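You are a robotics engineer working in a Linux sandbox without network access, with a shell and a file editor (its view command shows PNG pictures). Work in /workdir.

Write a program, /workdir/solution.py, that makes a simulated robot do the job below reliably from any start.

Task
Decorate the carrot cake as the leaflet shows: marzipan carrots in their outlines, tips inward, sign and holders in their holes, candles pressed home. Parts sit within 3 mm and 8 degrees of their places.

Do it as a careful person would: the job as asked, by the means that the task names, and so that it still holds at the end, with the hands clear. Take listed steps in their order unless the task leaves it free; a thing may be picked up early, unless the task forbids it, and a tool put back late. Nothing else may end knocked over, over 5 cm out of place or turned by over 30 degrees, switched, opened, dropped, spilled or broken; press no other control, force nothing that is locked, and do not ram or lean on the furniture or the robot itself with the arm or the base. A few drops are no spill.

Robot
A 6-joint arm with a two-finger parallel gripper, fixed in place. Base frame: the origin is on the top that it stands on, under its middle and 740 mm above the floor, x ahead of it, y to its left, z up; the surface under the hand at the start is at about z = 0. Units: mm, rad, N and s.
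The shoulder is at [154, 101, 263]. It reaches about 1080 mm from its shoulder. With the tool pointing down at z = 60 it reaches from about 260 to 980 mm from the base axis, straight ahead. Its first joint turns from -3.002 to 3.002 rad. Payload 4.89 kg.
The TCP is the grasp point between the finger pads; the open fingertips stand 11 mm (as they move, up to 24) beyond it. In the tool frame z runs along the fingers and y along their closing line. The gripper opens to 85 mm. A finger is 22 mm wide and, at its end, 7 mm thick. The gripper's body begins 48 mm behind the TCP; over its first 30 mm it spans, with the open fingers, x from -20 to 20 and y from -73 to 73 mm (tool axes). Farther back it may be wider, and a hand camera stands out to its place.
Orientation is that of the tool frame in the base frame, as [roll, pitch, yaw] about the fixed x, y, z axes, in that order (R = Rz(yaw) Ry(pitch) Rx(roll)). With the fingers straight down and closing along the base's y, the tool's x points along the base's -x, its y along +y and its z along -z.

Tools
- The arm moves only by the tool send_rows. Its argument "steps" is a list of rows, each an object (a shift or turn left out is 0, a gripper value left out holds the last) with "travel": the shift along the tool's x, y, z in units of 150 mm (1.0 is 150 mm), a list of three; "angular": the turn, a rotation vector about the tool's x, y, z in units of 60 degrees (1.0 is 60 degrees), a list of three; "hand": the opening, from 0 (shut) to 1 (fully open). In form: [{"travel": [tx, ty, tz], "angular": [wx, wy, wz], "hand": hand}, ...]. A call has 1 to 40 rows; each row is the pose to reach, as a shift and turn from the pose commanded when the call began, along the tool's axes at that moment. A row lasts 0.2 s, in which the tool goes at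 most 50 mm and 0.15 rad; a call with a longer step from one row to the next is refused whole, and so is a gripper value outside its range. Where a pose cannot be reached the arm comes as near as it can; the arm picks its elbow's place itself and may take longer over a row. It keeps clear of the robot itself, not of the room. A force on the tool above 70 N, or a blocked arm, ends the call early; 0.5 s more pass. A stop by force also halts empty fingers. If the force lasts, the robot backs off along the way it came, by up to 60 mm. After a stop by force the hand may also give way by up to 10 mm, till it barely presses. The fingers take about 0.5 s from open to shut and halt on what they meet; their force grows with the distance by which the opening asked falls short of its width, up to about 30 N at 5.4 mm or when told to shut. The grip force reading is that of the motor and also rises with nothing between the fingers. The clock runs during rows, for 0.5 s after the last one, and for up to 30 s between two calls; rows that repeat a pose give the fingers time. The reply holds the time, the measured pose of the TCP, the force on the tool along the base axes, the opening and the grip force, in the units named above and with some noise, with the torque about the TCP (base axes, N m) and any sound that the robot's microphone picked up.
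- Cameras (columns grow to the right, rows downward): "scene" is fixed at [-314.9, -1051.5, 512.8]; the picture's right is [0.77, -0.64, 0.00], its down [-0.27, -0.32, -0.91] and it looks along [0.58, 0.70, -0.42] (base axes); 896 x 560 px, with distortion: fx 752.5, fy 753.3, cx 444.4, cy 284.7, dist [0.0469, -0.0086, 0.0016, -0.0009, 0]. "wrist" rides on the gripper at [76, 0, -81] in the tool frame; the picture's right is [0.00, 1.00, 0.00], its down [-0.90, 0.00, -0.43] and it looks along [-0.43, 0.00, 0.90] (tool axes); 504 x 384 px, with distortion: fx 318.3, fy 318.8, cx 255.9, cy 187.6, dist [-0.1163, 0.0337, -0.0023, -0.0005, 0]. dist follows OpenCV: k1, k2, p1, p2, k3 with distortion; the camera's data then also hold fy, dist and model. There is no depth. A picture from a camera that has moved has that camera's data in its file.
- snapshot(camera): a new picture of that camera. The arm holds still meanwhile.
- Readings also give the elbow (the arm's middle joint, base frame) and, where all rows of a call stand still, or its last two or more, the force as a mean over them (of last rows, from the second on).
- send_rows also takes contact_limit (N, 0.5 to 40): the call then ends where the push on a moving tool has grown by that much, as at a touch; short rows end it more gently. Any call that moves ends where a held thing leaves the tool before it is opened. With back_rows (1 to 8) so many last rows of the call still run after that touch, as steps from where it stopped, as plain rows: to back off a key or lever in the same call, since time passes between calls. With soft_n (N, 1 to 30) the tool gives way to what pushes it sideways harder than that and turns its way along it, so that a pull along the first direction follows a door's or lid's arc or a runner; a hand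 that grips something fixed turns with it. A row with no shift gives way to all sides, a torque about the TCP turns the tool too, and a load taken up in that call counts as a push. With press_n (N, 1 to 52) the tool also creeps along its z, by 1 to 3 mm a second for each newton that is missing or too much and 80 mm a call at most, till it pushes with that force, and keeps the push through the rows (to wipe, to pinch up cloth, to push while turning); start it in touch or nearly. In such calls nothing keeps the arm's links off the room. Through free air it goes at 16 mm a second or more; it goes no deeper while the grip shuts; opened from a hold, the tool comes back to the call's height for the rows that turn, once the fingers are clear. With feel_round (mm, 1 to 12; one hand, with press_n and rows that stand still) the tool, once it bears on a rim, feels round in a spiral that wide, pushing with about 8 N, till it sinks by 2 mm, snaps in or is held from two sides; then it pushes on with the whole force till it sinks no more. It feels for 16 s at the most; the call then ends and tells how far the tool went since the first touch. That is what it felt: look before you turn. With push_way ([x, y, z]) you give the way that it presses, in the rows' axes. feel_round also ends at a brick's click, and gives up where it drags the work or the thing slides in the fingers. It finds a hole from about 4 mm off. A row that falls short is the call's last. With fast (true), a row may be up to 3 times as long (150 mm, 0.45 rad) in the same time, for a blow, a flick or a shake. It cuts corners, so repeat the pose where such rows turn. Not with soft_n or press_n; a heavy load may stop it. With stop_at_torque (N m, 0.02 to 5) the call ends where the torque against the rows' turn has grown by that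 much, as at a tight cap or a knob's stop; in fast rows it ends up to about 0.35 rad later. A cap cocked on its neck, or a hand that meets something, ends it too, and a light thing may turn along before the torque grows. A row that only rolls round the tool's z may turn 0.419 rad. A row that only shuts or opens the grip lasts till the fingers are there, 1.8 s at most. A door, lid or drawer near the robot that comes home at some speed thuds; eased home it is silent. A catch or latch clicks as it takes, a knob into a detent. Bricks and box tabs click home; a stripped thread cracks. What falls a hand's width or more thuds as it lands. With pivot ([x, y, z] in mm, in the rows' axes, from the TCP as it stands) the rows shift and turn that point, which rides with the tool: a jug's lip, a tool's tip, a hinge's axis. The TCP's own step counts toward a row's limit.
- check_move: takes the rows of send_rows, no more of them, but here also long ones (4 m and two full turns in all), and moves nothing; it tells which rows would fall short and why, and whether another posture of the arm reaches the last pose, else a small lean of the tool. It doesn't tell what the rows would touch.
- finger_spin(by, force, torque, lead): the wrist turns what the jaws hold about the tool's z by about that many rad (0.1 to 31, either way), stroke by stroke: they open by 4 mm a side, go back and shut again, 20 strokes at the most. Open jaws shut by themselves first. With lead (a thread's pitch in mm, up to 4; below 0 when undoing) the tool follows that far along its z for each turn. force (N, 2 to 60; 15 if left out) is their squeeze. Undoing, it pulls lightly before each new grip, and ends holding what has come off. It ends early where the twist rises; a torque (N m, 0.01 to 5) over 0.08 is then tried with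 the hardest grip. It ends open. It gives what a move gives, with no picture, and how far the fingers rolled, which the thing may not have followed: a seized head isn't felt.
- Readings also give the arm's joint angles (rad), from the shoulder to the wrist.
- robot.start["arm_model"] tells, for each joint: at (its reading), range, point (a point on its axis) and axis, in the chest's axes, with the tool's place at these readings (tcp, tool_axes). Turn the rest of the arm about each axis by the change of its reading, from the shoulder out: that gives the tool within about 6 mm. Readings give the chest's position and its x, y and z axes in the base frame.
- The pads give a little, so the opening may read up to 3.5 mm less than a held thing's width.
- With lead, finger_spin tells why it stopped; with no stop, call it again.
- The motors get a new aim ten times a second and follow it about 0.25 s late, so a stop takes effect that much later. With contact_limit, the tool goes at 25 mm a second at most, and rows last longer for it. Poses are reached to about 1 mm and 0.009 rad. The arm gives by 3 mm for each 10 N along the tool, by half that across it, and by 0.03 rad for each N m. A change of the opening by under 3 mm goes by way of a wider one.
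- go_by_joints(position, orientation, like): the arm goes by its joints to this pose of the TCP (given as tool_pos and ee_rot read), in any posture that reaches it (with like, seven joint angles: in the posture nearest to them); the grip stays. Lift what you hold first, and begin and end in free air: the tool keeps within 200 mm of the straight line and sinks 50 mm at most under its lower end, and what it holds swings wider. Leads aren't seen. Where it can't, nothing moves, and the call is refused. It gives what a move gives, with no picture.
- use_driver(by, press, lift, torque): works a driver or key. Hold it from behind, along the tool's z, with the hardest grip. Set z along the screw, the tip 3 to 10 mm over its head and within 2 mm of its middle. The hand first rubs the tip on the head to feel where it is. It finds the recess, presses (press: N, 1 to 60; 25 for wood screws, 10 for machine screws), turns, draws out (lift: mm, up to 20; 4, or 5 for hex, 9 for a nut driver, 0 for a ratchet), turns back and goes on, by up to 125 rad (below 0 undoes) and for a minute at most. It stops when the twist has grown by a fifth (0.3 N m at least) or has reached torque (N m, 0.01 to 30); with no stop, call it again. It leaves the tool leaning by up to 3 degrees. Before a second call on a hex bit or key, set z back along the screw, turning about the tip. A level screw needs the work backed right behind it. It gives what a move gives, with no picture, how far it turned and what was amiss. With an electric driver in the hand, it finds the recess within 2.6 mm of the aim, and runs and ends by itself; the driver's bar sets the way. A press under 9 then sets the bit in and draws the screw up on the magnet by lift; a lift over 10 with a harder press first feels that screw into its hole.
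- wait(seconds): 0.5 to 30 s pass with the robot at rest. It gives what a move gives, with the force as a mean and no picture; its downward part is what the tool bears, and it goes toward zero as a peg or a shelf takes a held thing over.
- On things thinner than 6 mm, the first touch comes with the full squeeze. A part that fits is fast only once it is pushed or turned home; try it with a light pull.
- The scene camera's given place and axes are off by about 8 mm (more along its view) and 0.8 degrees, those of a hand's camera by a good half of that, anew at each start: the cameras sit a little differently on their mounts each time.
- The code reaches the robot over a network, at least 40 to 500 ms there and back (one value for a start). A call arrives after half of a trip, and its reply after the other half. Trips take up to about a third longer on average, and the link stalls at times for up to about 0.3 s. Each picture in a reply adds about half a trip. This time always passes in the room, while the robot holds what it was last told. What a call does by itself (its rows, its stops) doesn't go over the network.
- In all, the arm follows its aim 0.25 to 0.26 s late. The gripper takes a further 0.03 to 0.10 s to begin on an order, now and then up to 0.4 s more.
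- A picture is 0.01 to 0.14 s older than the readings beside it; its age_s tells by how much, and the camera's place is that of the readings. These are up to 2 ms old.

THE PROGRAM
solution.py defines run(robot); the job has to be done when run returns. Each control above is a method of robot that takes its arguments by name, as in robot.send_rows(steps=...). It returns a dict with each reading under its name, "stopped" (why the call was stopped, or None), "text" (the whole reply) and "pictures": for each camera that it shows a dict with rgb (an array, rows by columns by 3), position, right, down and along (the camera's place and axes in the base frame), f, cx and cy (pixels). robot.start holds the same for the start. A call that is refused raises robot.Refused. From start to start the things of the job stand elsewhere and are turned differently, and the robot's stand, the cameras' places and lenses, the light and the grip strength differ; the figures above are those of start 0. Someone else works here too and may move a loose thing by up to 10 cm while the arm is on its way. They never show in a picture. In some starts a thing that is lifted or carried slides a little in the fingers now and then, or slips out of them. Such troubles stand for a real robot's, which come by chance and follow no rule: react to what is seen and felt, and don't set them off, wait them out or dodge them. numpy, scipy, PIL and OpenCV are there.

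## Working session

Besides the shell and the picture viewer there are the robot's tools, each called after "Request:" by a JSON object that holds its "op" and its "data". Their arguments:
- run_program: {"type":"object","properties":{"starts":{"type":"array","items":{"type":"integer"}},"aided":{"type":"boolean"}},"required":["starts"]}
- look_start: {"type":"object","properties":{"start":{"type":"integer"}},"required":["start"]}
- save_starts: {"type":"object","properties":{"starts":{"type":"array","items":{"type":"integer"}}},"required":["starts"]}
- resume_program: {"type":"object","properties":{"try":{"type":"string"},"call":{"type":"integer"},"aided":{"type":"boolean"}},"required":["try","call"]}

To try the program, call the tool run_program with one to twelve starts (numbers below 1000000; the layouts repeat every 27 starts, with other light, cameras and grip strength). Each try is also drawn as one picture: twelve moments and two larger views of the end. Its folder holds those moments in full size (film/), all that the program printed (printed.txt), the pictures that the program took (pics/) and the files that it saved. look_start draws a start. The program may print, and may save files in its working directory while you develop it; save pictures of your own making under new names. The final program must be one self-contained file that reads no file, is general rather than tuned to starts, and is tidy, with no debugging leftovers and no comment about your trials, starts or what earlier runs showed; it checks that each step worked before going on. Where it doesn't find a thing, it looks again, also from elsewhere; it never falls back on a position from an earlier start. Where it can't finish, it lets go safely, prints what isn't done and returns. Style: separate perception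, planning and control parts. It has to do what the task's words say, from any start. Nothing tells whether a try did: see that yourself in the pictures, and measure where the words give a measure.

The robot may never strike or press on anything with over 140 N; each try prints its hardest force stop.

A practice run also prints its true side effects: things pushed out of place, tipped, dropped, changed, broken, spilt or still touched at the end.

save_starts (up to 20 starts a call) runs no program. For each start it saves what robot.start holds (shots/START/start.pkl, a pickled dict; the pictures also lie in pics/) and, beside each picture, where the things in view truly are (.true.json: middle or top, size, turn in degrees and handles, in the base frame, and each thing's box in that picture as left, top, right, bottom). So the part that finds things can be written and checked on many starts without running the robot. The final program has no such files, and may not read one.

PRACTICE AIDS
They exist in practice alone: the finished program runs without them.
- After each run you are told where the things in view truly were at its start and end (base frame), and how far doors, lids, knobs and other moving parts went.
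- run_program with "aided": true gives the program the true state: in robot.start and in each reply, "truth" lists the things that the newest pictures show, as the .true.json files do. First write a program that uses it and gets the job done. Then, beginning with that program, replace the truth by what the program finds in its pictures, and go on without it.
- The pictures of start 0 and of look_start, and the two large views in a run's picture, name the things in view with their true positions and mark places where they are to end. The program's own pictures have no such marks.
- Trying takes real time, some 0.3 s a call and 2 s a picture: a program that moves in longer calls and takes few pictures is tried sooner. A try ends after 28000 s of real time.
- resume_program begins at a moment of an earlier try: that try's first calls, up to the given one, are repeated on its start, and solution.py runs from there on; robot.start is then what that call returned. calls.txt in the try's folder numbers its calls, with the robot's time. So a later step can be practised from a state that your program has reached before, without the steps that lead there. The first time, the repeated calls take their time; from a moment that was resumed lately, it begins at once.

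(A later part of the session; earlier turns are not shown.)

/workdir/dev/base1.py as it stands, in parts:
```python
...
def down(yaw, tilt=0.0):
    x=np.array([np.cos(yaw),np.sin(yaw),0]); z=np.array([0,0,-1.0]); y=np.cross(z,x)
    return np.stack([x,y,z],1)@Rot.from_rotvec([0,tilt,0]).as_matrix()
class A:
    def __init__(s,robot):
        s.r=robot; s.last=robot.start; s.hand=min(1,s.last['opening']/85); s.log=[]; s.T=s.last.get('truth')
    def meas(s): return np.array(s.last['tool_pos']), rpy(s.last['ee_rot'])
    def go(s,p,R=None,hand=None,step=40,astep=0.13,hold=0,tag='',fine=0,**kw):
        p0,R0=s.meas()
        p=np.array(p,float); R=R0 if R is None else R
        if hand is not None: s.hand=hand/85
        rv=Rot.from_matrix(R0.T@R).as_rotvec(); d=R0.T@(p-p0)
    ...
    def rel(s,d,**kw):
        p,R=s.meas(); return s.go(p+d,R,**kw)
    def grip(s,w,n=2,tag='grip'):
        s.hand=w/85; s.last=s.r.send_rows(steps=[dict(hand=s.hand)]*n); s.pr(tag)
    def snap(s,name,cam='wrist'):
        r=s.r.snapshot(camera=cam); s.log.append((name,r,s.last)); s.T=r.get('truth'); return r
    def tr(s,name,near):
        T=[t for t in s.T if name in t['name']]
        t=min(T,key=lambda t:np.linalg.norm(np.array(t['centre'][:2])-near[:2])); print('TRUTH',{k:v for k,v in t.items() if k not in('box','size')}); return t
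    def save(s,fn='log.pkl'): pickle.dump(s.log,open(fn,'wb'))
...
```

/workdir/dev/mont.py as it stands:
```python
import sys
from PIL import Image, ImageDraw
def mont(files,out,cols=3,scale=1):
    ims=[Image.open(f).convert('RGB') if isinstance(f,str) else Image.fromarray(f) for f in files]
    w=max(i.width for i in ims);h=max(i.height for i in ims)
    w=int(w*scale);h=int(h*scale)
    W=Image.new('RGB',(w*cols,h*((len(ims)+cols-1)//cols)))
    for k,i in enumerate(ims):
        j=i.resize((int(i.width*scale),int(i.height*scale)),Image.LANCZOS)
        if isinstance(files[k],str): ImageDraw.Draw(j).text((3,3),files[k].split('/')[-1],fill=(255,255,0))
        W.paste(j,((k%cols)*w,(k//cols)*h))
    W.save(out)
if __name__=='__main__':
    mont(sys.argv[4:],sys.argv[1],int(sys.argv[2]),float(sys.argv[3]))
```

```bash
cd /workdir
python3 - <<'EOF'
s=open('/workdir/dev/base1.py').read()
s=s.replace("class A:","_f=open('log.txt','w')\ndef print(*a): _f.write(' '.join(map(str,a))+'\\n'); _f.flush()\nclass A:")
open('/workdir/dev/base1.py','w').write(s)
EOF
cat > dev/ex5.py <<'EOF'
def run(robot):
    a=A(robot)
    S=robot.start['pictures']['scene']['position']
    P=np.array([760,-30,230.]); b=np.arctan2(S[1]-P[1],S[0]-P[0])
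    a.go([450,-250,300],down(pi))
    a.go([450,-150,300],down(pi/2+0.3,-0.5)); a.go([450,-250,330],down(pi/2+0.3,-1.3)); a.snap('cab')
    a.go([450,-250,380],down(pi/2+0.5,-1.65)); a.snap('cab')
    a.go([450,-200,300],down(pi/2+0.3,-0.5))
    a.go([400,-100,250],down(pi/2-0.5,-0.3)); a.snap('base')
    a.go([400,0,250],down(pi/2-0.7,-0.5)); a.snap('base')
    a.go([400,-200,250],down(0.3,-0.5)); a.snap('base')
    a.go([500,-100,250],down(pi/2))
    a.go(P,down(b+pi/2)); a.snap('g','scene')
    a.go(P,down(b+pi)); a.snap('g','scene'); a.grip(30); a.snap('g','scene'); a.grip(8); a.snap('g','scene')
    # sign
    R=down(pi)
    a.go([660,-380,200],R,hand=25); a.snap('sign')
    a.go([660,-409,130],R); a.go([660,-409,130]); a.snap('sign'); a.go([660,-409,92]); a.grip(0); a.snap('sign held')
    for k in range(3): a.rel([0,0,4],tag='pull')
    a.rel([0,0,100]); a.snap('sign held'); a.snap('sign held','scene')
    ca=np.radians(187); C=lambda u,v,z: np.array([485+u*np.cos(ca)-v*np.sin(ca),-191+u*np.sin(ca)+v*np.cos(ca),z])
    h=C(64,0,0); R=down(ca-pi/2+pi)
    a.go(h+[0,0,200],R); a.go(h+[0,0,166],R); a.go(h+[0,0,166]); a.snap('sign over'); a.tr('sign',h)
    a.go(h+[0,0,130],contact_limit=4,tag='insert'); a.snap('sign in'); a.tr('sign',h)
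    a.rel([0,0,-3],tag='press')
    a.grip(20); a.rel([0,0,70]); a.snap('sign in'); a.tr('sign',h)
    # lying holder
    R=down(pi); a.go([404,-380,200],R,hand=30); a.go([404,-380,110],R); a.snap('holder'); 
    a.save()
EOF
cat dev/base1.py dev/ex5.py > solution.py
```

```text
(no output)
```

Request:
{"op": "run_program", "data": {"starts": [8], "aided": true}}

```text
start 8: the program ran to its end; ended at 54 s after 49 calls; force stops 0; side effects: none; picture: runs/008_start8/film.png
truly, at the start (base frame, mm): carrot cake middle [485.0, -191.0, 46.0], turned 97.0 degrees; candle holder middle [404.0, -399.0, 18.0], turned 24.0 degrees; candle holder middle [254.0, -445.0, 19.0], turned -72.0 degrees; candle holder middle [197.0, -313.0, 17.0], turned 155.0 degrees; candle holder middle [161.0, -315.0, 8.0], turned -111.0 degrees; marzipan carrot middle [777.0, -400.0, 7.0], turned -73.0 degrees; marzipan carrot middle [660.0, -154.0, 7.0], turned 1.0 degrees; marzipan carrot middle [724.0, -240.0, 7.0], turned -92.0 degrees; birthday sign middle [660.0, -409.0, 48.0], turned -180.0 degrees; birthday candle middle [270.0, -207.0, 41.0], turned 0.0 degrees; birthday candle middle [270.0, -262.0, 41.0], turned 0.0 degrees; birthday candle middle [270.0, -317.0, 41.0], turned 0.0 degrees; birthday candle middle [270.0, -372.0, 41.0], turned 0.0 degrees; leaflet middle [480.0, -572.0, 133.0], turned 180.0 degrees
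truly, at the end (base frame, mm): carrot cake middle [485.0, -191.0, 46.0], turned 97.0 degrees; candle holder middle [404.0, -399.0, 18.0], turned 24.0 degrees; candle holder middle [254.0, -445.0, 19.0], turned -72.0 degrees; candle holder middle [161.0, -315.0, 8.0], turned -111.0 degrees; marzipan carrot middle [777.0, -400.0, 7.0], turned -73.0 degrees; marzipan carrot middle [660.0, -154.0, 7.0], turned 1.0 degrees; marzipan carrot middle [724.0, -240.0, 7.0], turned -92.0 degrees; birthday sign middle [422.0, -199.0, 92.0], turned -83.0 degrees; birthday candle middle [270.0, -207.0, 41.0], turned 0.0 degrees; birthday candle middle [270.0, -262.0, 41.0], turned 0.0 degrees; birthday candle middle [270.0, -317.0, 41.0], turned 0.0 degrees; birthday candle middle [270.0, -372.0, 41.0], turned 0.0 degrees; cake board middle [480.0, -312.0, 16.0], turned 180.0 degrees; leaflet middle [480.0, -572.0, 133.0], turned 180.0 degrees
```

```bash
cd /workdir; grep -E "TRUTH|grip|pull|insert|press|out of|stopped" runs/008_start8/log.txt | cut -c1-250; cat > dev/t.py <<'EOF'
import pickle,numpy as np,cv2,sys
sys.path.insert(0,'dev')
from mont import mont
from scipy.spatial.transform import Rotation as Rot
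LL=pickle.load(open('runs/008_start8/log.pkl','rb'))
mont([r['pictures']['wrist']['rgb'] for n,r,l in LL if 'wrist' in r['pictures']],'pics/a.png',4,0.8)
ims=[]
for k,(n,r,l) in enumerate([x for x in LL if x[0]=='g']):
    p=r['pictures']['scene']; R=Rot.from_euler('xyz',l['ee_rot']).as_matrix()
    a,z=np.meshgrid(np.arange(-120,120,0.5),np.arange(-230,40,0.5))
    X=np.array(l['tool_pos'])+a[...,None]*R[:,0 if k==0 else 1]+z[...,None]*R[:,2]
    c=(X-p['position'])@np.stack([p['right'],p['down'],p['along']],1); x=c[...,0]/c[...,2];y=c[...,1]/c[...,2];g=1+p['dist'][0]*(x*x+y*y)
    im=cv2.remap(p['rgb'],np.float32(p['cx']+p['f']*x*g),np.float32(p['cy']+p['fy']*y*g),cv2.INTER_CUBIC)
    im=(255*(im/255)**0.6).astype(np.uint8); o=im.copy()
    for v in range(-120,120,20): cv2.line(o,((v+120)*2,0),((v+120)*2,540),(255,0,0),1)
    for v in range(-220,40,20): cv2.line(o,(0,(v+230)*2),(480,(v+230)*2),(255,0,0),1)
    im=cv2.addWeighted(im,0.75,o,0.25,0)
    for v in range(-120,120,40): cv2.putText(im,str(v),((v+120)*2,535),0,0.4,(255,255,0))
    for v in range(-220,40,20): cv2.putText(im,str(v),(0,(v+230)*2),0,0.4,(255,255,0))
    ims.append(im)
mont(ims,'pics/b.png',4)
EOF
python3 dev/t.py
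```

```text
grip [757.6, -28.2, 231.7] F [-0.5, 0.4, 0.2] o 30.0 0.1 ['mean force: [0.18, -0.22, 0.0]']
grip [757.6, -28.2, 231.7] F [-0.1, -0.9, 0.2] o 8.0 0.0 ['mean force: [0.1, 0.19, -0.16]']
grip [660.1, -408.0, 91.5] F [0.5, 0.8, 0.2] o 4.0 32.6 ['mean force: [0.11, 0.45, 0.43]']
pull [660.6, -408.1, 94.6] err [ 0.5 -0.1 -0.9] [ 0.18  0.23 -0.  ] F [-0.5, 1.8, -1.2] o 4.0 32.3 []
pull [660.3, -408.9, 99.4] err [-0.3 -0.8  0.8] [ 0.23 -0.11 -0.  ] F [-1.2, 3.4, -0.3] o 4.0 32.9 []
pull [660.5, -408.8, 103.2] err [ 0.2  0.1 -0.2] [0.   0.11 0.  ] F [-1.5, 2.4, -0.1] o 4.0 32.6 []
TRUTH {'name': 'birthday sign', 'centre': [422.0, -199.0, 122.0], 'yaw': -83.0, 'tilt': 0, 'foot_top_z': [84.0, 160.0]}
insert [421.6, -199.6, 135.5] err [ 0.12 -0.8   5.5 ] [0. 0. 0.] F [0.6, 0.2, 0.6] o 4.0 32.8 ["stopped in row 1: the force on the tool changed by as much as was asked; the commanded pose now lies on the row's line, as far along as the tool got"]
TRUTH {'name': 'birthday sign', 'centre': [422.0, -199.0, 92.0], 'yaw': -83.0, 'tilt': 0, 'foot_top_z': [54.0, 130.0]}
press [421.7, -199.5, 135.4] err [0.1 0.1 2.9] [0. 0. 0.] F [-0.8, 1.9, 8.5] o 4.0 32.5 []
grip [421.7, -199.6, 135.5] F [0.2, -0.5, -0.3] o 19.9 0.0 ['mean force: [-0.2, 0.16, 0.15]']
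TRUTH {'name': 'birthday sign', 'centre': [422.0, -199.0, 92.0], 'yaw': -83.0, 'tilt': 1, 'foot_top_z': [54.0, 130.0]}
```

View /workdir/pics/a.png

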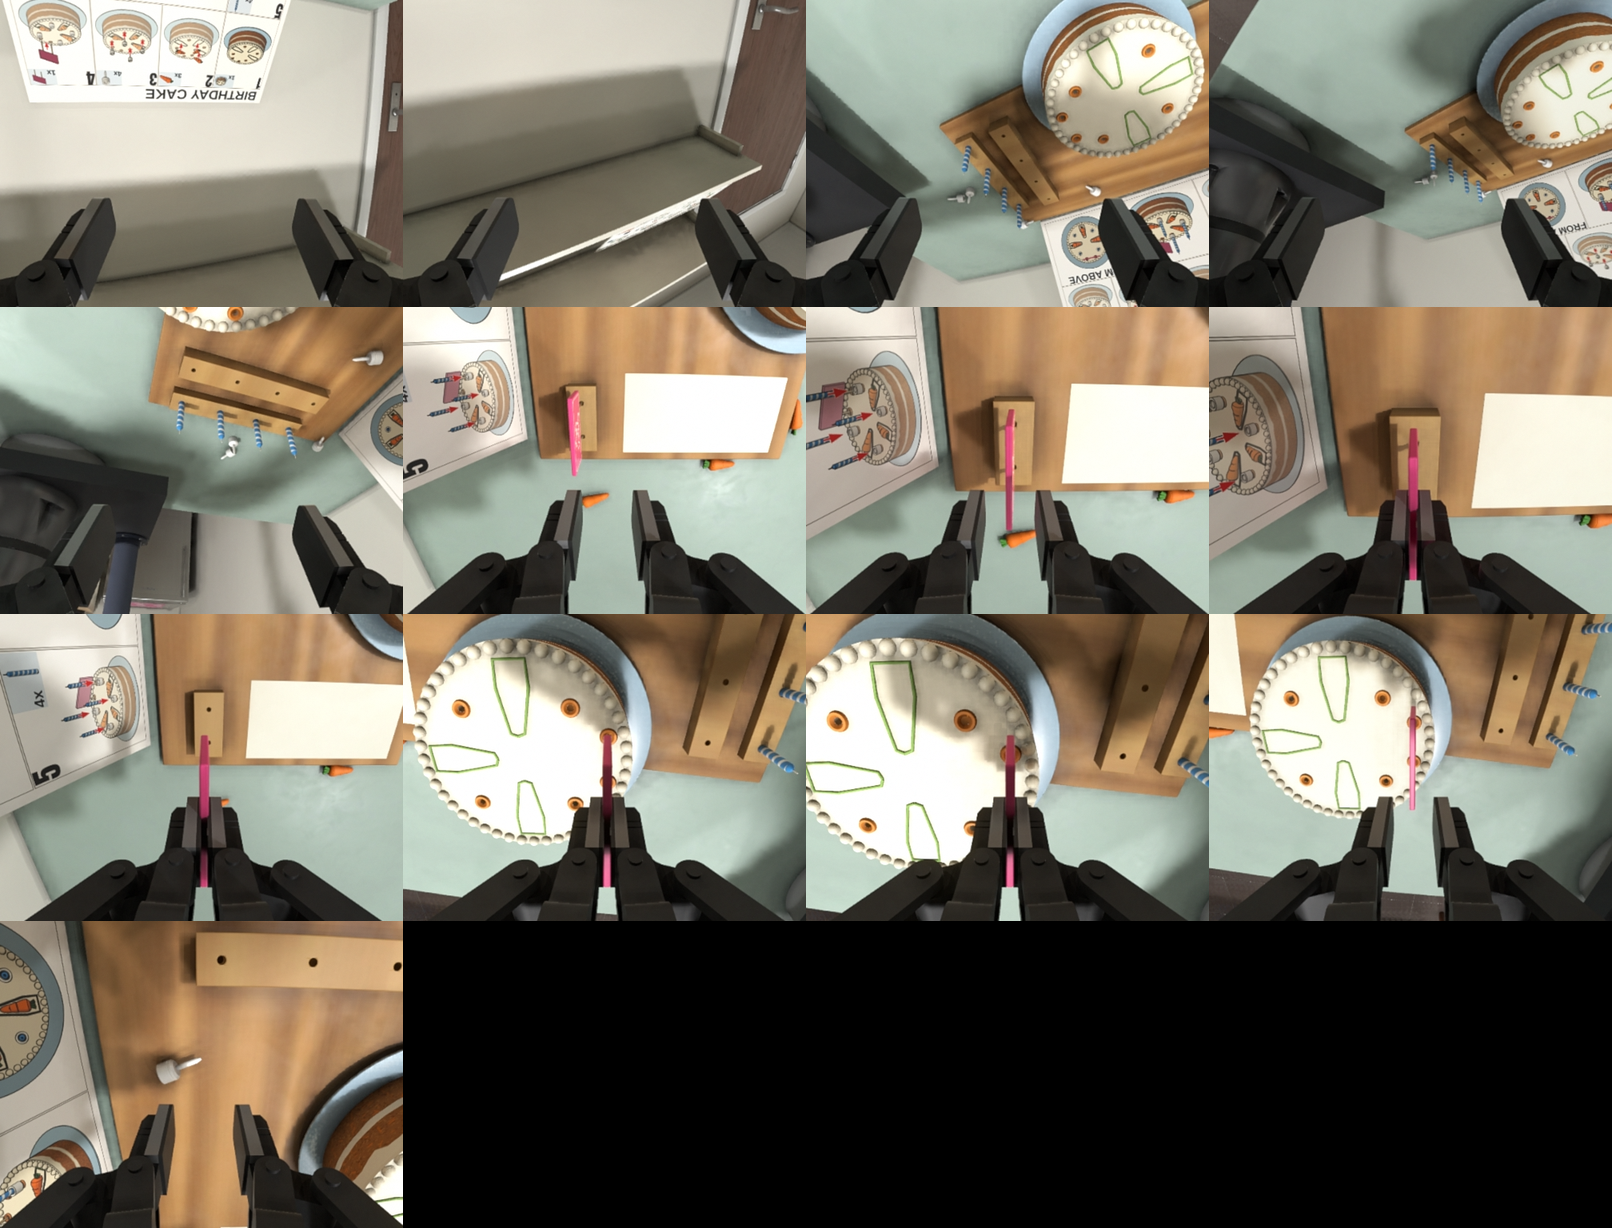

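View /workdir/pics/b.png

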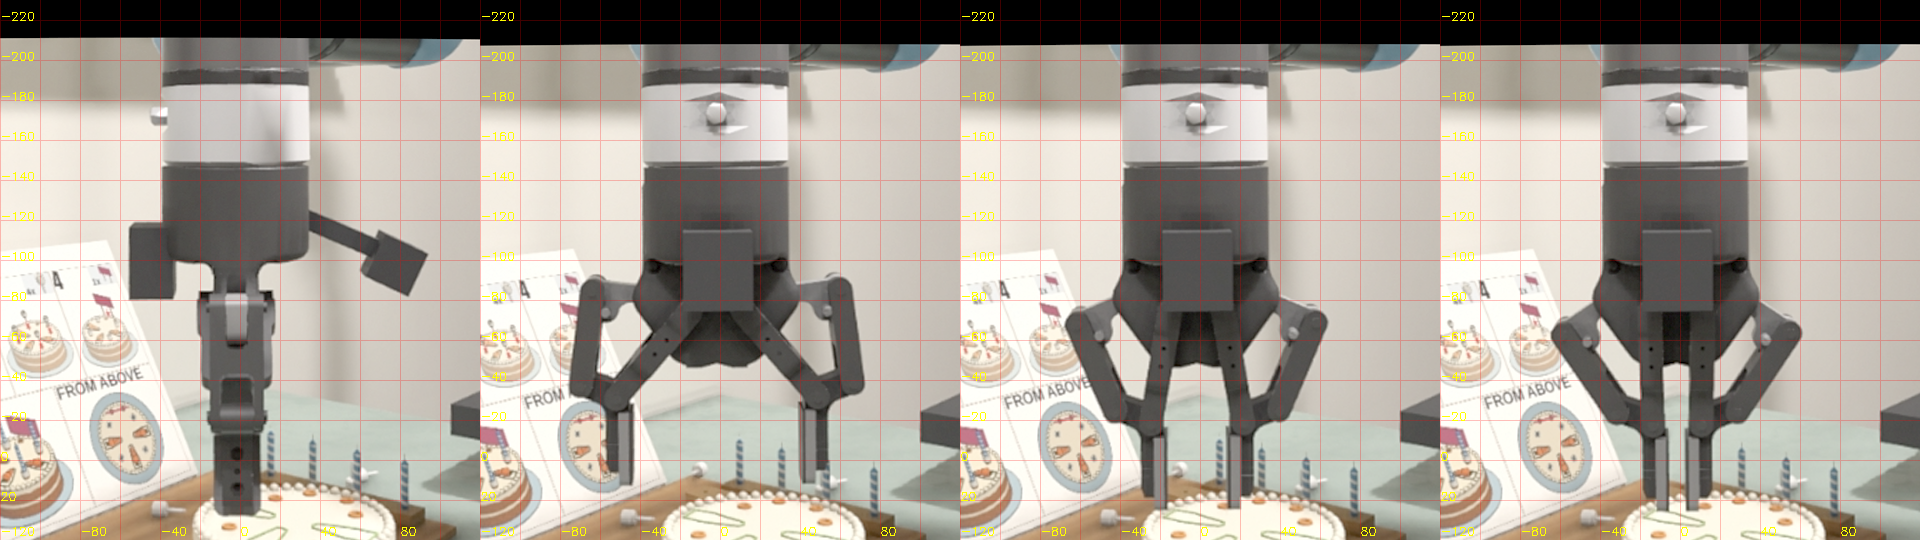

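```bash
cd /workdir
cat > dev/t.py <<'EOF'
import pickle,numpy as np,cv2,sys
np.set_printoptions(suppress=True,precision=0)
def bp(p,uv,axis,val):
    K=np.array([[p['f'],0,p['cx']],[0,p['fy'],p['cy']],[0,0,1]])
    x=cv2.undistortPoints(np.array(uv,float)[None,None],K,p['dist']).ravel()
    d=x[0]*p['right']+x[1]*p['down']+p['along']; return p['position']+d*(val-p['position'][axis])/d[axis]
LL=pickle.load(open('runs/008_start8/log.pkl','rb'))
p=LL[1][1]['pictures']['wrist']
for uv in [(5,262),(371,165)]: J=bp(p,uv,1,-672); print('junction',J)
for uv in [(125,340),(447,207)]: print('front',bp(p,uv,2,J[2]))
L5=pickle.load(open('runs/005_start0/log.pkl','rb'))
p=L5[0][1]['pictures']['wrist']
for uv in [(47,150),(225,152),(2,110)]: print('wall foot',bp(p,uv,2,0))
s=pickle.load(open('shots/0/start.pkl','rb'))['pictures']['scene']
for uv in [(24,236),(100,320),(314,256),(120,298),(120+43,298),(120-43,300)]: print('plate',bp(s,uv,2,100))
for uv in [(0,310),(410,205),(123,558),(894,380)]: print('table',bp(s,uv,2,0))
s=pickle.load(open('shots/10/start.pkl','rb'))['pictures']['scene']
for uv in [(30,316),(123,402),(338,337),(135,380)]: print('plate10',bp(s,uv,2,100))
s=pickle.load(open('shots/13/start.pkl','rb'))['pictures']['scene']
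for uv in [(420,192),(568,232),(654,213),(533,174)]: print('plate13',bp(s,uv,2,100))
p=L5[3][1]['pictures']['wrist']
print(bp(p,(492,142),2,100),bp(p,(475,180),2,60),bp(p,(481,0),2,100))
L4=pickle.load(open('runs/004_start0/log.pkl','rb'))
p=[r['pictures']['wrist'] for n,r in L4 if n=='wall'][0]
print(bp(p,(403,150),2,100),bp(p,(445,311),2,100),bp(p,(432,165),2,108))
EOF
python3 dev/t.py; python3 - <<'EOF'
import sys; sys.path.insert(0,'/workdir/dev')
from mont import mont
mont([f'/workdir/shots/{s}/pics/000_scene.png' for s in (9,11,16,18,19,23,8,24,21)],'/workdir/pics/a.png',3,0.65)
EOF
```

```text
junction [ 230. -672.  636.]
junction [1016. -672.  649.]
front [ 380. -459.  649.]
front [1014. -452.  649.]
wall foot [  600. -1058.     0.]
wall foot [ 611. -708.    0.]
wall foot [  476. -1061.     0.]
plate [-114.  184.  100.]
plate [-116. -174.  100.]
plate [ 180. -163.  100.]
plate [ -78. -128.  100.]
plate [ -37. -162.  100.]
plate [-121. -100.  100.]
table [-171.  168.    0.]
table [604. 170.   0.]
table [-202. -461.    0.]
table [ 655. -777.    0.]
plate10 [-122.   89.  100.]
plate10 [-122. -237.  100.]
plate10 [ 135. -242.  100.]
plate10 [ -94. -195.  100.]
plate13 [ 142. -231.  100.]
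plate13 [ 89. 116. 100.]
plate13 [-109.  133.  100.]
plate13 [-134. -203.  100.]
[ 163. -225.  100.] [ 201. -216.   60.] [  11. -232.  100.]
[-111. -218.  100.] [ 155. -219.  100.] [ -75. -179.  108.]
```

View /workdir/pics/a.png

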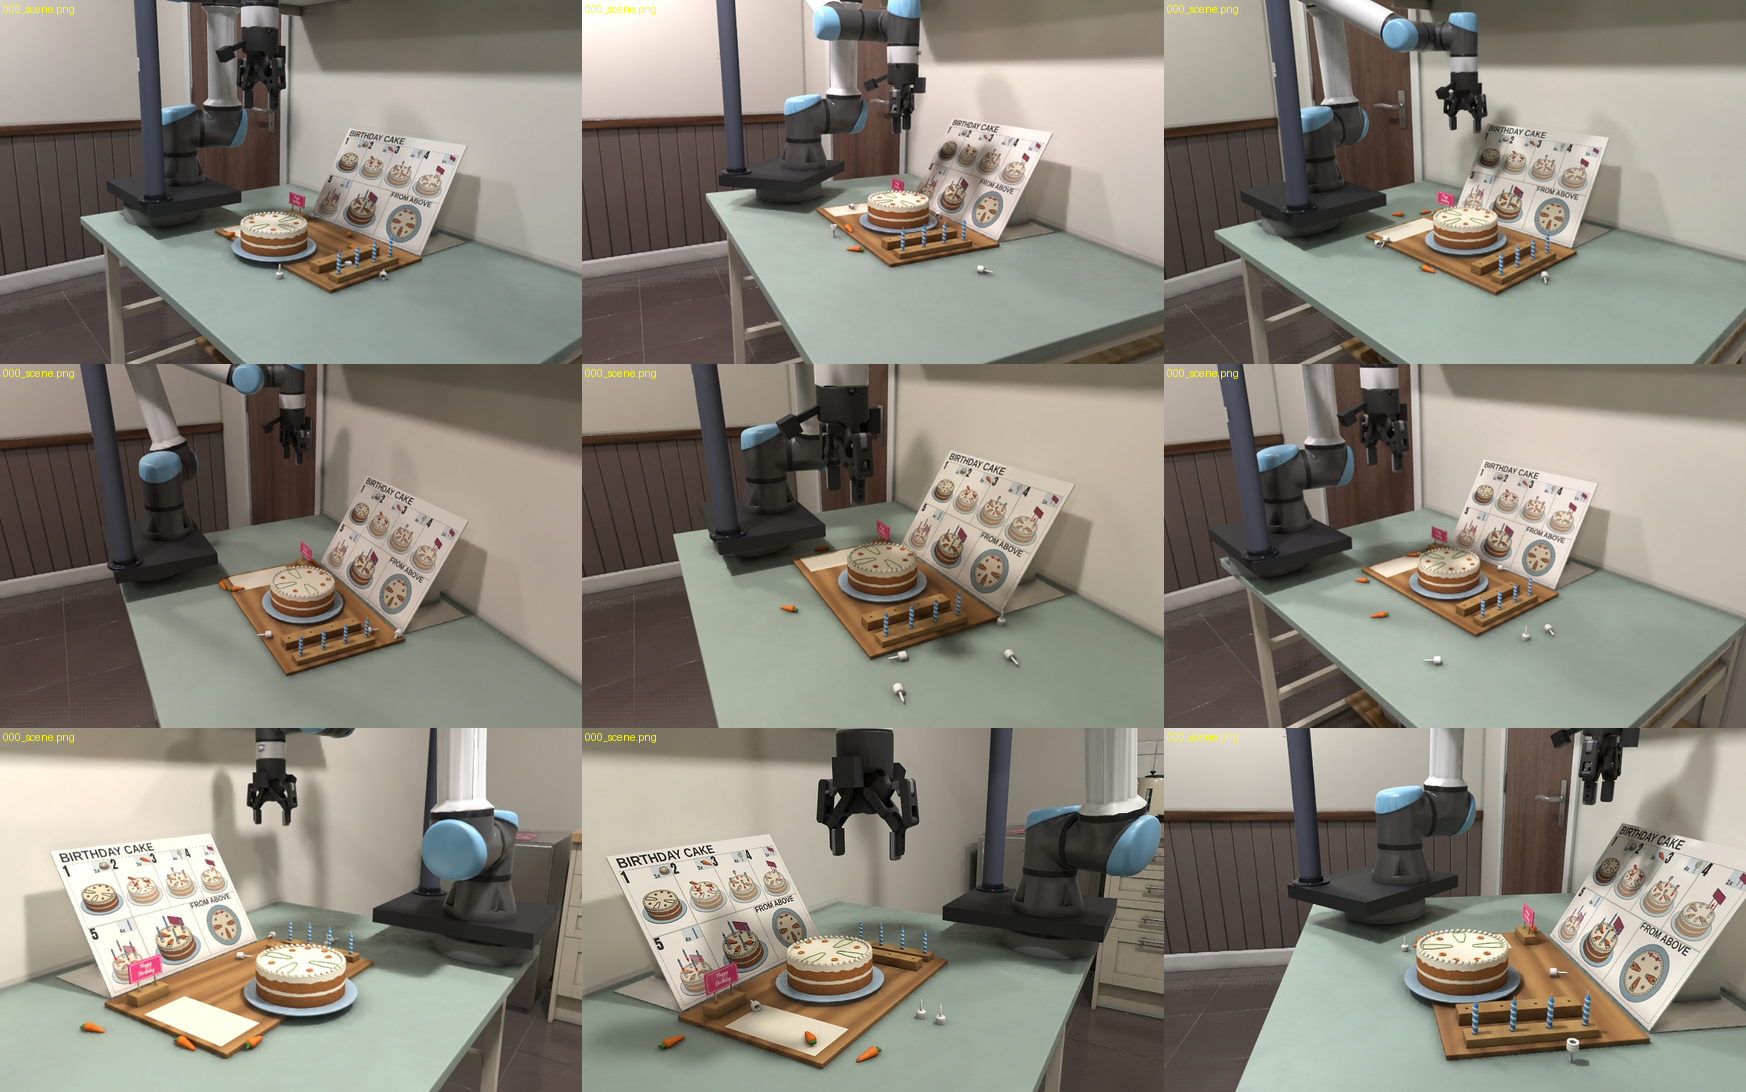

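```bash
mkdir -p /workdir/src; cd /workdir
cat > src/00_head.py <<'EOF'
"""Decorates the carrot cake in the leaflet's order: carrots, holders, sign, candles.

The file has five parts: geometry, the shapes of things, perception, planning and control, and ends
with the job itself. Lengths are in mm, angles in rad, and a pose is a 4 x 4 matrix.
"""
from dataclasses import dataclass, field
from functools import lru_cache
from itertools import product

import cv2
import numpy as np
from scipy import ndimage
from scipy.optimize import least_squares
from scipy.spatial.transform import Rotation

# ======================================================================================
# Geometry
# ======================================================================================

X, Y, Z = np.eye(3)
DEG = np.pi / 180


def unit(v):
    v = np.asarray(v, float)
    return v / np.maximum(np.linalg.norm(v, axis=-1, keepdims=True), 1e-9)


def dot(a, b):
    return np.sum(a * b, axis=-1)


def pose_of(rotation, position):
    """Pose(s) from rotation matrices and positions, which broadcast."""
    rotation, position = np.asarray(rotation, float), np.asarray(position, float)
    pose = np.zeros(np.broadcast_shapes(rotation.shape[:-2], position.shape[:-1]) + (4, 4))
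    pose[..., :3, :3], pose[..., :3, 3], pose[..., 3, 3] = rotation, position, 1
    return pose


def shift(vector):
    return pose_of(np.eye(3), vector)


def turn(axis, angle=1.0):
    """Turn(s) about an axis through the origin; without an angle, the axis is a rotation vector."""
    vector = np.asarray(angle, float)[..., None] * np.asarray(axis, float)
    matrix = Rotation.from_rotvec(vector.reshape(-1, 3)).as_matrix()
    return pose_of(matrix.reshape(vector.shape + (3,)), np.zeros(3))


def inverse(pose):
    rotation = np.swapaxes(pose[..., :3, :3], -1, -2)
    return pose_of(rotation, -(rotation @ pose[..., :3, 3:])[..., 0])


def carry(pose, points):
    """Points of a frame, given in the frame in which its pose is given."""
    points = np.asarray(points, float)
    if points.ndim == 1:
        return pose[..., :3, :3] @ points + pose[..., :3, 3]
    return points @ np.swapaxes(pose[..., :3, :3], -1, -2) + pose[..., None, :3, 3]


def nudged(pose, step):
    """The pose, shifted by step[:3] and turned by step[3:], both in its own axes."""
    return pose @ shift(step[:3]) @ turn(step[3:6])


def rotation_vector(pose):
    return Rotation.from_matrix(pose[..., :3, :3]).as_rotvec()


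def angle_between(a, b):
    return np.arccos(np.clip(dot(unit(a), unit(b)), -1, 1))


def gap(a, b):
    return float(np.linalg.norm(np.asarray(a) - b))


def frame_along(z_axis, position):
    """A pose with the given z axis and a level y axis."""
    z_axis = unit(z_axis)
    y_axis = unit(np.cross(Z, z_axis)) if abs(z_axis[2]) < 0.9999 else Y
    return pose_of(np.stack([np.cross(y_axis, z_axis), y_axis, z_axis], axis=1), position)


def grid(*axes):
    return np.array(list(product(*axes)), float)


def corners(low, high):
    return grid(*zip(low, high))


def circle(radius, height=0.0, count=24):
    angle = np.arange(count) * 2 * np.pi / count
    return np.stack([radius * np.cos(angle), radius * np.sin(angle), np.full(count, height)], axis=1)


def lathe(*stations):
    """Points on circles round z, one for each (radius, height)."""
    return np.concatenate([circle(radius, height) for radius, height in stations])


def beads(start, end, radius, count):
    """A row of spheres (x, y, z, radius)."""
    return np.c_[np.linspace(start, end, count), np.full(count, float(radius))]


class Solid:
    """A box (three half sizes) or a cylinder round z (radius and half length)."""

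    def __init__(self, pose, half):
        self.pose, self.half = pose, np.asarray(half, float)

    @classmethod
    def box(cls, frame, low, high):
        return cls(frame @ shift(np.add(low, high) / 2), np.subtract(high, low) / 2)

    @classmethod
    def cylinder(cls, frame, radius, low, high):
        return cls(frame @ shift([0, 0, (low + high) / 2]), [radius, (high - low) / 2])

    def moved(self, frame):
        return Solid(frame @ self.pose, self.half)

    def distance(self, points):
        """Signed distance of points from the surface."""
        local = np.abs((points - self.pose[:3, 3]) @ self.pose[:3, :3])
        x, y, z = local[..., 0], local[..., 1], local[..., 2]
        sides = (x, y, z) if len(self.half) == 3 else (np.hypot(x, y), z)
        over = [side - half for side, half in zip(sides, self.half)]
        outside = np.sqrt(sum(np.maximum(o, 0) ** 2 for o in over))
        return outside + np.minimum(np.maximum.reduce(over), 0)


def distance_to(solids, points, within=np.inf):
    """Distance of points from the nearest solid; distances above `within` may be cut off there."""
    points = np.asarray(points, float)
    nearest = np.full(points.shape[:-1], float(within))
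    if not nearest.size:
        return nearest
    flat = points.reshape(-1, 3)
    low, high = flat.min(axis=0), flat.max(axis=0)
    for solid in solids:
        if solid.distance((low + high) / 2) - gap(low, high) / 2 < within:
            nearest = np.minimum(nearest, solid.distance(points))
    return nearest

EOF
cat > src/30_plan_arm.py <<'EOF'

# ======================================================================================
# Planning
# ======================================================================================


class Kinematics:
    """Closed-form kinematics of the arm in its elbow-up posture."""

    def __init__(self, start):
        model = start["arm_model"]
        joints = [0, 1, 3, 4, 5, 6]
        point, axis = np.array(model["point"])[joints], np.array(model["axis"])[joints]
        self.low, self.high = np.array(model["range"])[joints].T + [[0.06], [-0.06]]
        self.low[4], self.high[4] = 25 * DEG, 155 * DEG
        self.root = point[0] + start["chest position"]
        self.upper_side, self.fore_side, self.wrist_side = (point[[1, 2, 4]] - point[0]) @ axis[1]
        self.upper = np.linalg.norm(np.cross(point[2] - point[1], axis[1]))
        self.fore = gap(point[3], point[2])
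        self.wrist = abs((point[5] - point[4]) @ axis[4])
        self.tool = (np.array(model["tcp"]) - point[4]) @ axis[5]

    @staticmethod
    def _heading(angle):
        """The level unit vectors along and beside the arm's plane."""
        cos, sin, zero = np.cos(angle), np.sin(angle), np.zeros_like(angle)
        return np.stack([cos, sin, zero], axis=-1), np.stack([-sin, cos, zero], axis=-1)

    def joints(self, poses):
        """Joint angles for tool poses, and whether each is in reach."""
        x_axis, z_axis = poses[..., :3, 0], poses[..., :3, 2]
        wrist = poses[..., :3, 3] - self.tool * z_axis - self.root
        side = self.wrist_side / np.maximum(np.hypot(wrist[..., 0], wrist[..., 1]), 1e-6)
        q0 = np.arctan2(wrist[..., 1], wrist[..., 0]) - np.arcsin(np.minimum(side, 1))
        ahead, beside = self._heading(q0)
        q4 = angle_between(z_axis, beside)
        link = unit(np.cross(z_axis, beside))
        end = wrist - self.wrist * link
        out, up = dot(end, ahead), end[..., 2]
        bend = (out ** 2 + up ** 2 - self.upper ** 2 - self.fore ** 2) / (2 * self.upper * self.fore)
        q2 = np.arccos(np.clip(bend, -1, 1))
        q1 = np.arctan2(out, up) - np.arctan2(self.fore * np.sin(q2), self.upper + self.fore * np.cos(q2))
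        q3 = q1 + q2 - np.arctan2(-link[..., 2], dot(link, ahead))
        q5 = np.arctan2(dot(x_axis, np.cross(link, z_axis)), -dot(x_axis, link))
        q = np.stack([q0, q1, q2, q3, q4, q5], axis=-1)
        return q, (side < 0.9) & (bend < 0.97) & np.all((q > self.low) & (q < self.high), axis=-1)

    def _chain(self, q):
        ahead, beside = self._heading(q[..., 0])
        _, q1, q2, q3, q4, q5 = np.moveaxis(q[..., None], -2, 0)
        elbow = self.root + self.upper * (np.sin(q1) * ahead + np.cos(q1) * Z)
        end = elbow + self.fore * (np.sin(q1 + q2) * ahead + np.cos(q1 + q2) * Z)
        link = np.cos(q1 + q2 - q3) * ahead - np.sin(q1 + q2 - q3) * Z
        z_axis = np.sin(q4) * np.cross(beside, link) + np.cos(q4) * beside
        x_axis = np.sin(q5) * np.cross(link, z_axis) - np.cos(q5) * link
        return beside, elbow, end, link, x_axis, z_axis

    def poses(self, q):
        beside, _, end, link, x_axis, z_axis = self._chain(q)
        position = end + self.wrist_side * beside + self.wrist * link + self.tool * z_axis
        return pose_of(np.stack([x_axis, np.cross(z_axis, x_axis), z_axis], axis=-1), position)

    def spheres(self, q):
        """Centres and radii of spheres that cover the links from the upper arm to the wrist."""
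        beside, elbow, end, link, _, z_axis = self._chain(q)
        upper, fore, wrist = (side * beside for side in (self.upper_side, self.fore_side, self.wrist_side))
        centre = end + wrist + self.wrist * link
        limbs = [((self.root + elbow) / 2 + upper, elbow + upper, 58, 4),
                 (elbow + fore, end + fore, 42, 14),
                 (end + fore - 22 * beside, end + wrist, 44, 5),
                 (end + wrist - 22 * link, centre, 44, 4),
                 (centre - 22 * z_axis, centre + 50 * z_axis, 44, 3)]
        centres = np.concatenate([np.linspace(a, b, count, axis=-2) for a, b, _, count in limbs], axis=-2)
        return centres, np.concatenate([np.full(count, radius) for _, _, radius, count in limbs])

EOF
cat > src/10_hand.py <<'EOF'

# ======================================================================================
# Shapes: the robot
# ======================================================================================

FULL_OPENING = 85.0
PAD_HALF_WIDTH = 11.0
PAD_LENGTH = 37.5
CAMERA_MOUNT = shift([76.9, 0, -82.9]) @ turn(Y, -25.5 * DEG) @ turn(Z, 90 * DEG)
TOOL_DOWN = turn(Y, np.pi)
ROBOT_STAND = [Solid.box(np.eye(4), [-120, -220, 60], [160, 120, 100]),
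               Solid.cylinder(np.eye(4), 125, 0, 60),
               Solid.cylinder(shift([60, 0, 0]), 76, 100, 330),
               Solid.cylinder(shift([-75, -180, 0]), 30, 100, 1200)]


def fingertip(opening):
    """How far the fingertips stand beyond the TCP."""
    return 23.9 - 57 + np.sqrt(57 ** 2 - (opening / 2 - 6.5) ** 2)


def both_fingers(points):
    return np.concatenate([points, points * np.r_[1, -1, np.ones(points.shape[1] - 2)]])


def finger_boxes(opening):
    """Pad, finger and knuckle on the tool's +y side, as (low, high) corners."""
    inner, tip = opening / 2, fingertip(opening)
    return [([-PAD_HALF_WIDTH, inner, tip - PAD_LENGTH], [PAD_HALF_WIDTH, inner + 7, tip]),
            ([-PAD_HALF_WIDTH, inner + 7, tip - PAD_LENGTH], [PAD_HALF_WIDTH, inner + 13.5, tip - 6]),
            ([-15, inner, tip - 58], [15, inner + 31, tip - PAD_LENGTH])]


@lru_cache(maxsize=None)
def finger_points(opening):
    """Points on the surface of both fingers; the tips' eight corners come first."""
    inner, tip = opening / 2, fingertip(opening)
    across, edges = np.linspace(-PAD_HALF_WIDTH, PAD_HALF_WIDTH, 7), [-PAD_HALF_WIDTH, PAD_HALF_WIDTH]
    levels = tip - np.array([6, 11, 17, 23, 30, 37])
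    rest = np.concatenate([grid(across[1:-1], [inner, inner + 7], [tip]),
                           grid(across[::2], [inner + 13.5], levels),
                           grid(edges, [inner, inner + 7], levels)])
    return np.concatenate([both_fingers(grid(edges, [inner, inner + 7], [tip])), both_fingers(rest)])


@lru_cache(maxsize=None)
def hand_spheres(opening):
    """Spheres that cover the hand behind its fingers, camera included."""
    inner, tip = opening / 2, fingertip(opening)
    knuckle, elbow = [inner + 24, tip - 48], [55 + 0.08 * opening, -67 - 0.22 * opening]
    side = [beads([x, inner + 8, tip - 45], [x, *knuckle], 9, 3) for x in (-8, 8)]
    side += [beads([x, *knuckle], [x, *elbow], 10, 5) for x in (-8, 8)]
    side += [beads([0, 12, -66], [0, 24, -84], 23, 2), beads([0, inner + 8, tip - 58], [0, 14, -75], 17, 2),
             beads([-42, 8, -91], [-42, 8, -108], 17, 2), beads([79, 7, -98], [58, 0, -113], 20, 2)]
    return np.concatenate([both_fingers(np.concatenate(side)), beads([0, 0, -118], [0, 0, -178], 42, 3)])

EOF
cat > dev/probe.py <<'EOF'
import pickle,re
def run(robot):
    K=Kinematics(robot.start); rng=np.random.default_rng(0)
    def pose(r): return pose_of(Rotation.from_euler('xyz',r['ee_rot']).as_matrix(),r['tool_pos'])
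    T0=pose(robot.start); q0,ok=K.joints(T0); print(q0,robot.start['joint angles'])
    out=[]
    for k in range(260):
        while True:
            if k%2: p=[rng.uniform(0,260),rng.uniform(-330,200),rng.uniform(25,60)]
            else: p=[rng.uniform(-100,150),rng.uniform(-750,-260),rng.uniform(25,200)]
            a=rng.uniform(0,2*np.pi)
            T=shift(p)@turn([np.cos(a),np.sin(a),0],rng.uniform(0,1.1))@turn(Z,rng.uniform(-np.pi,np.pi))@TOOL_DOWN
            q,ok=K.joints(T)
            if not ok: continue
            far=T@shift([0,0,-60]); far[:3,3]+=[170,-30 if p[1]<-200 else 0,40]
            qf,ok=K.joints(far)
            if ok and abs(qf[5]-q[5])<1.5: break
        Q=np.concatenate([np.linspace(q0,qf,7)[1:],np.linspace(qf,q,35)[1:]])
        P=inverse(T0)@K.poses(Q)
        hand=[0.35,1.0][k%4//2]
        try: c=robot.check_move(steps=[dict(travel=(x[:3,3]/150).tolist(),angular=(rotation_vector(x)/(np.pi/3)).tolist(),hand=hand) for x in P])
        except robot.Refused as e: out.append((Q,'refused '+str(e),hand)); continue
        out.append((Q,c['text'],hand))
    pickle.dump(out,open('probe.pkl','wb'))
EOF
cat src/00_head.py src/10_hand.py src/30_plan_arm.py dev/probe.py > solution.py
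```

```text
(no output)
```

Request:
{"op": "run_program", "data": {"starts": [0], "aided": true}}

```text
start 0: the program ran to its end; ended at 72 s after 260 calls; force stops 0; side effects: none; picture: runs/009_start0/film.png
truly, at the start (base frame, mm): carrot cake middle [212.0, -470.0, 46.0], turned -90.0 degrees; candle holder middle [-37.0, -366.0, 8.0], turned 68.0 degrees; candle holder middle [-14.0, -423.0, 17.0], turned 20.0 degrees; candle holder middle [330.0, -646.0, 18.0], turned 18.0 degrees; candle holder middle [73.0, -492.0, 18.0], turned 50.0 degrees; marzipan carrot middle [73.0, -430.0, 17.0], turned -79.0 degrees; marzipan carrot middle [220.0, -300.0, 17.0], turned -173.0 degrees; marzipan carrot middle [357.0, -175.0, 7.0], turned -18.0 degrees; birthday sign middle [309.0, -290.0, 48.0], turned -90.0 degrees; birthday candle middle [107.0, -680.0, 41.0], turned 90.0 degrees; birthday candle middle [162.0, -680.0, 41.0], turned 90.0 degrees; birthday candle middle [217.0, -680.0, 41.0], turned 90.0 degrees; birthday candle middle [272.0, -680.0, 41.0], turned 90.0 degrees; leaflet middle [472.0, -470.0, 133.0], turned -90.0 degrees
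truly, at the end (base frame, mm): carrot cake middle [212.0, -470.0, 46.0], turned -90.0 degrees; candle holder middle [-37.0, -366.0, 8.0], turned 68.0 degrees; candle holder middle [-14.0, -423.0, 17.0], turned 20.0 degrees; candle holder middle [330.0, -646.0, 18.0], turned 18.0 degrees; candle holder middle [73.0, -492.0, 18.0], turned 50.0 degrees; marzipan carrot middle [73.0, -430.0, 17.0], turned -79.0 degrees; marzipan carrot middle [220.0, -300.0, 17.0], turned -173.0 degrees; marzipan carrot middle [357.0, -175.0, 7.0], turned -18.0 degrees; birthday sign middle [309.0, -290.0, 48.0], turned -90.0 degrees; birthday candle middle [107.0, -680.0, 41.0], turned 90.0 degrees; birthday candle middle [162.0, -680.0, 41.0], turned 90.0 degrees; birthday candle middle [217.0, -680.0, 41.0], turned 90.0 degrees; birthday candle middle [272.0, -680.0, 41.0], turned 90.0 degrees; leaflet middle [472.0, -470.0, 133.0], turned -90.0 degrees
[-0.7499413   0.03558821  1.84216265  1.87734664  1.5703629  -0.75053404] [-0.75, 0.035, 0.0, 1.843, 1.878, 1.571, -0.75]
```

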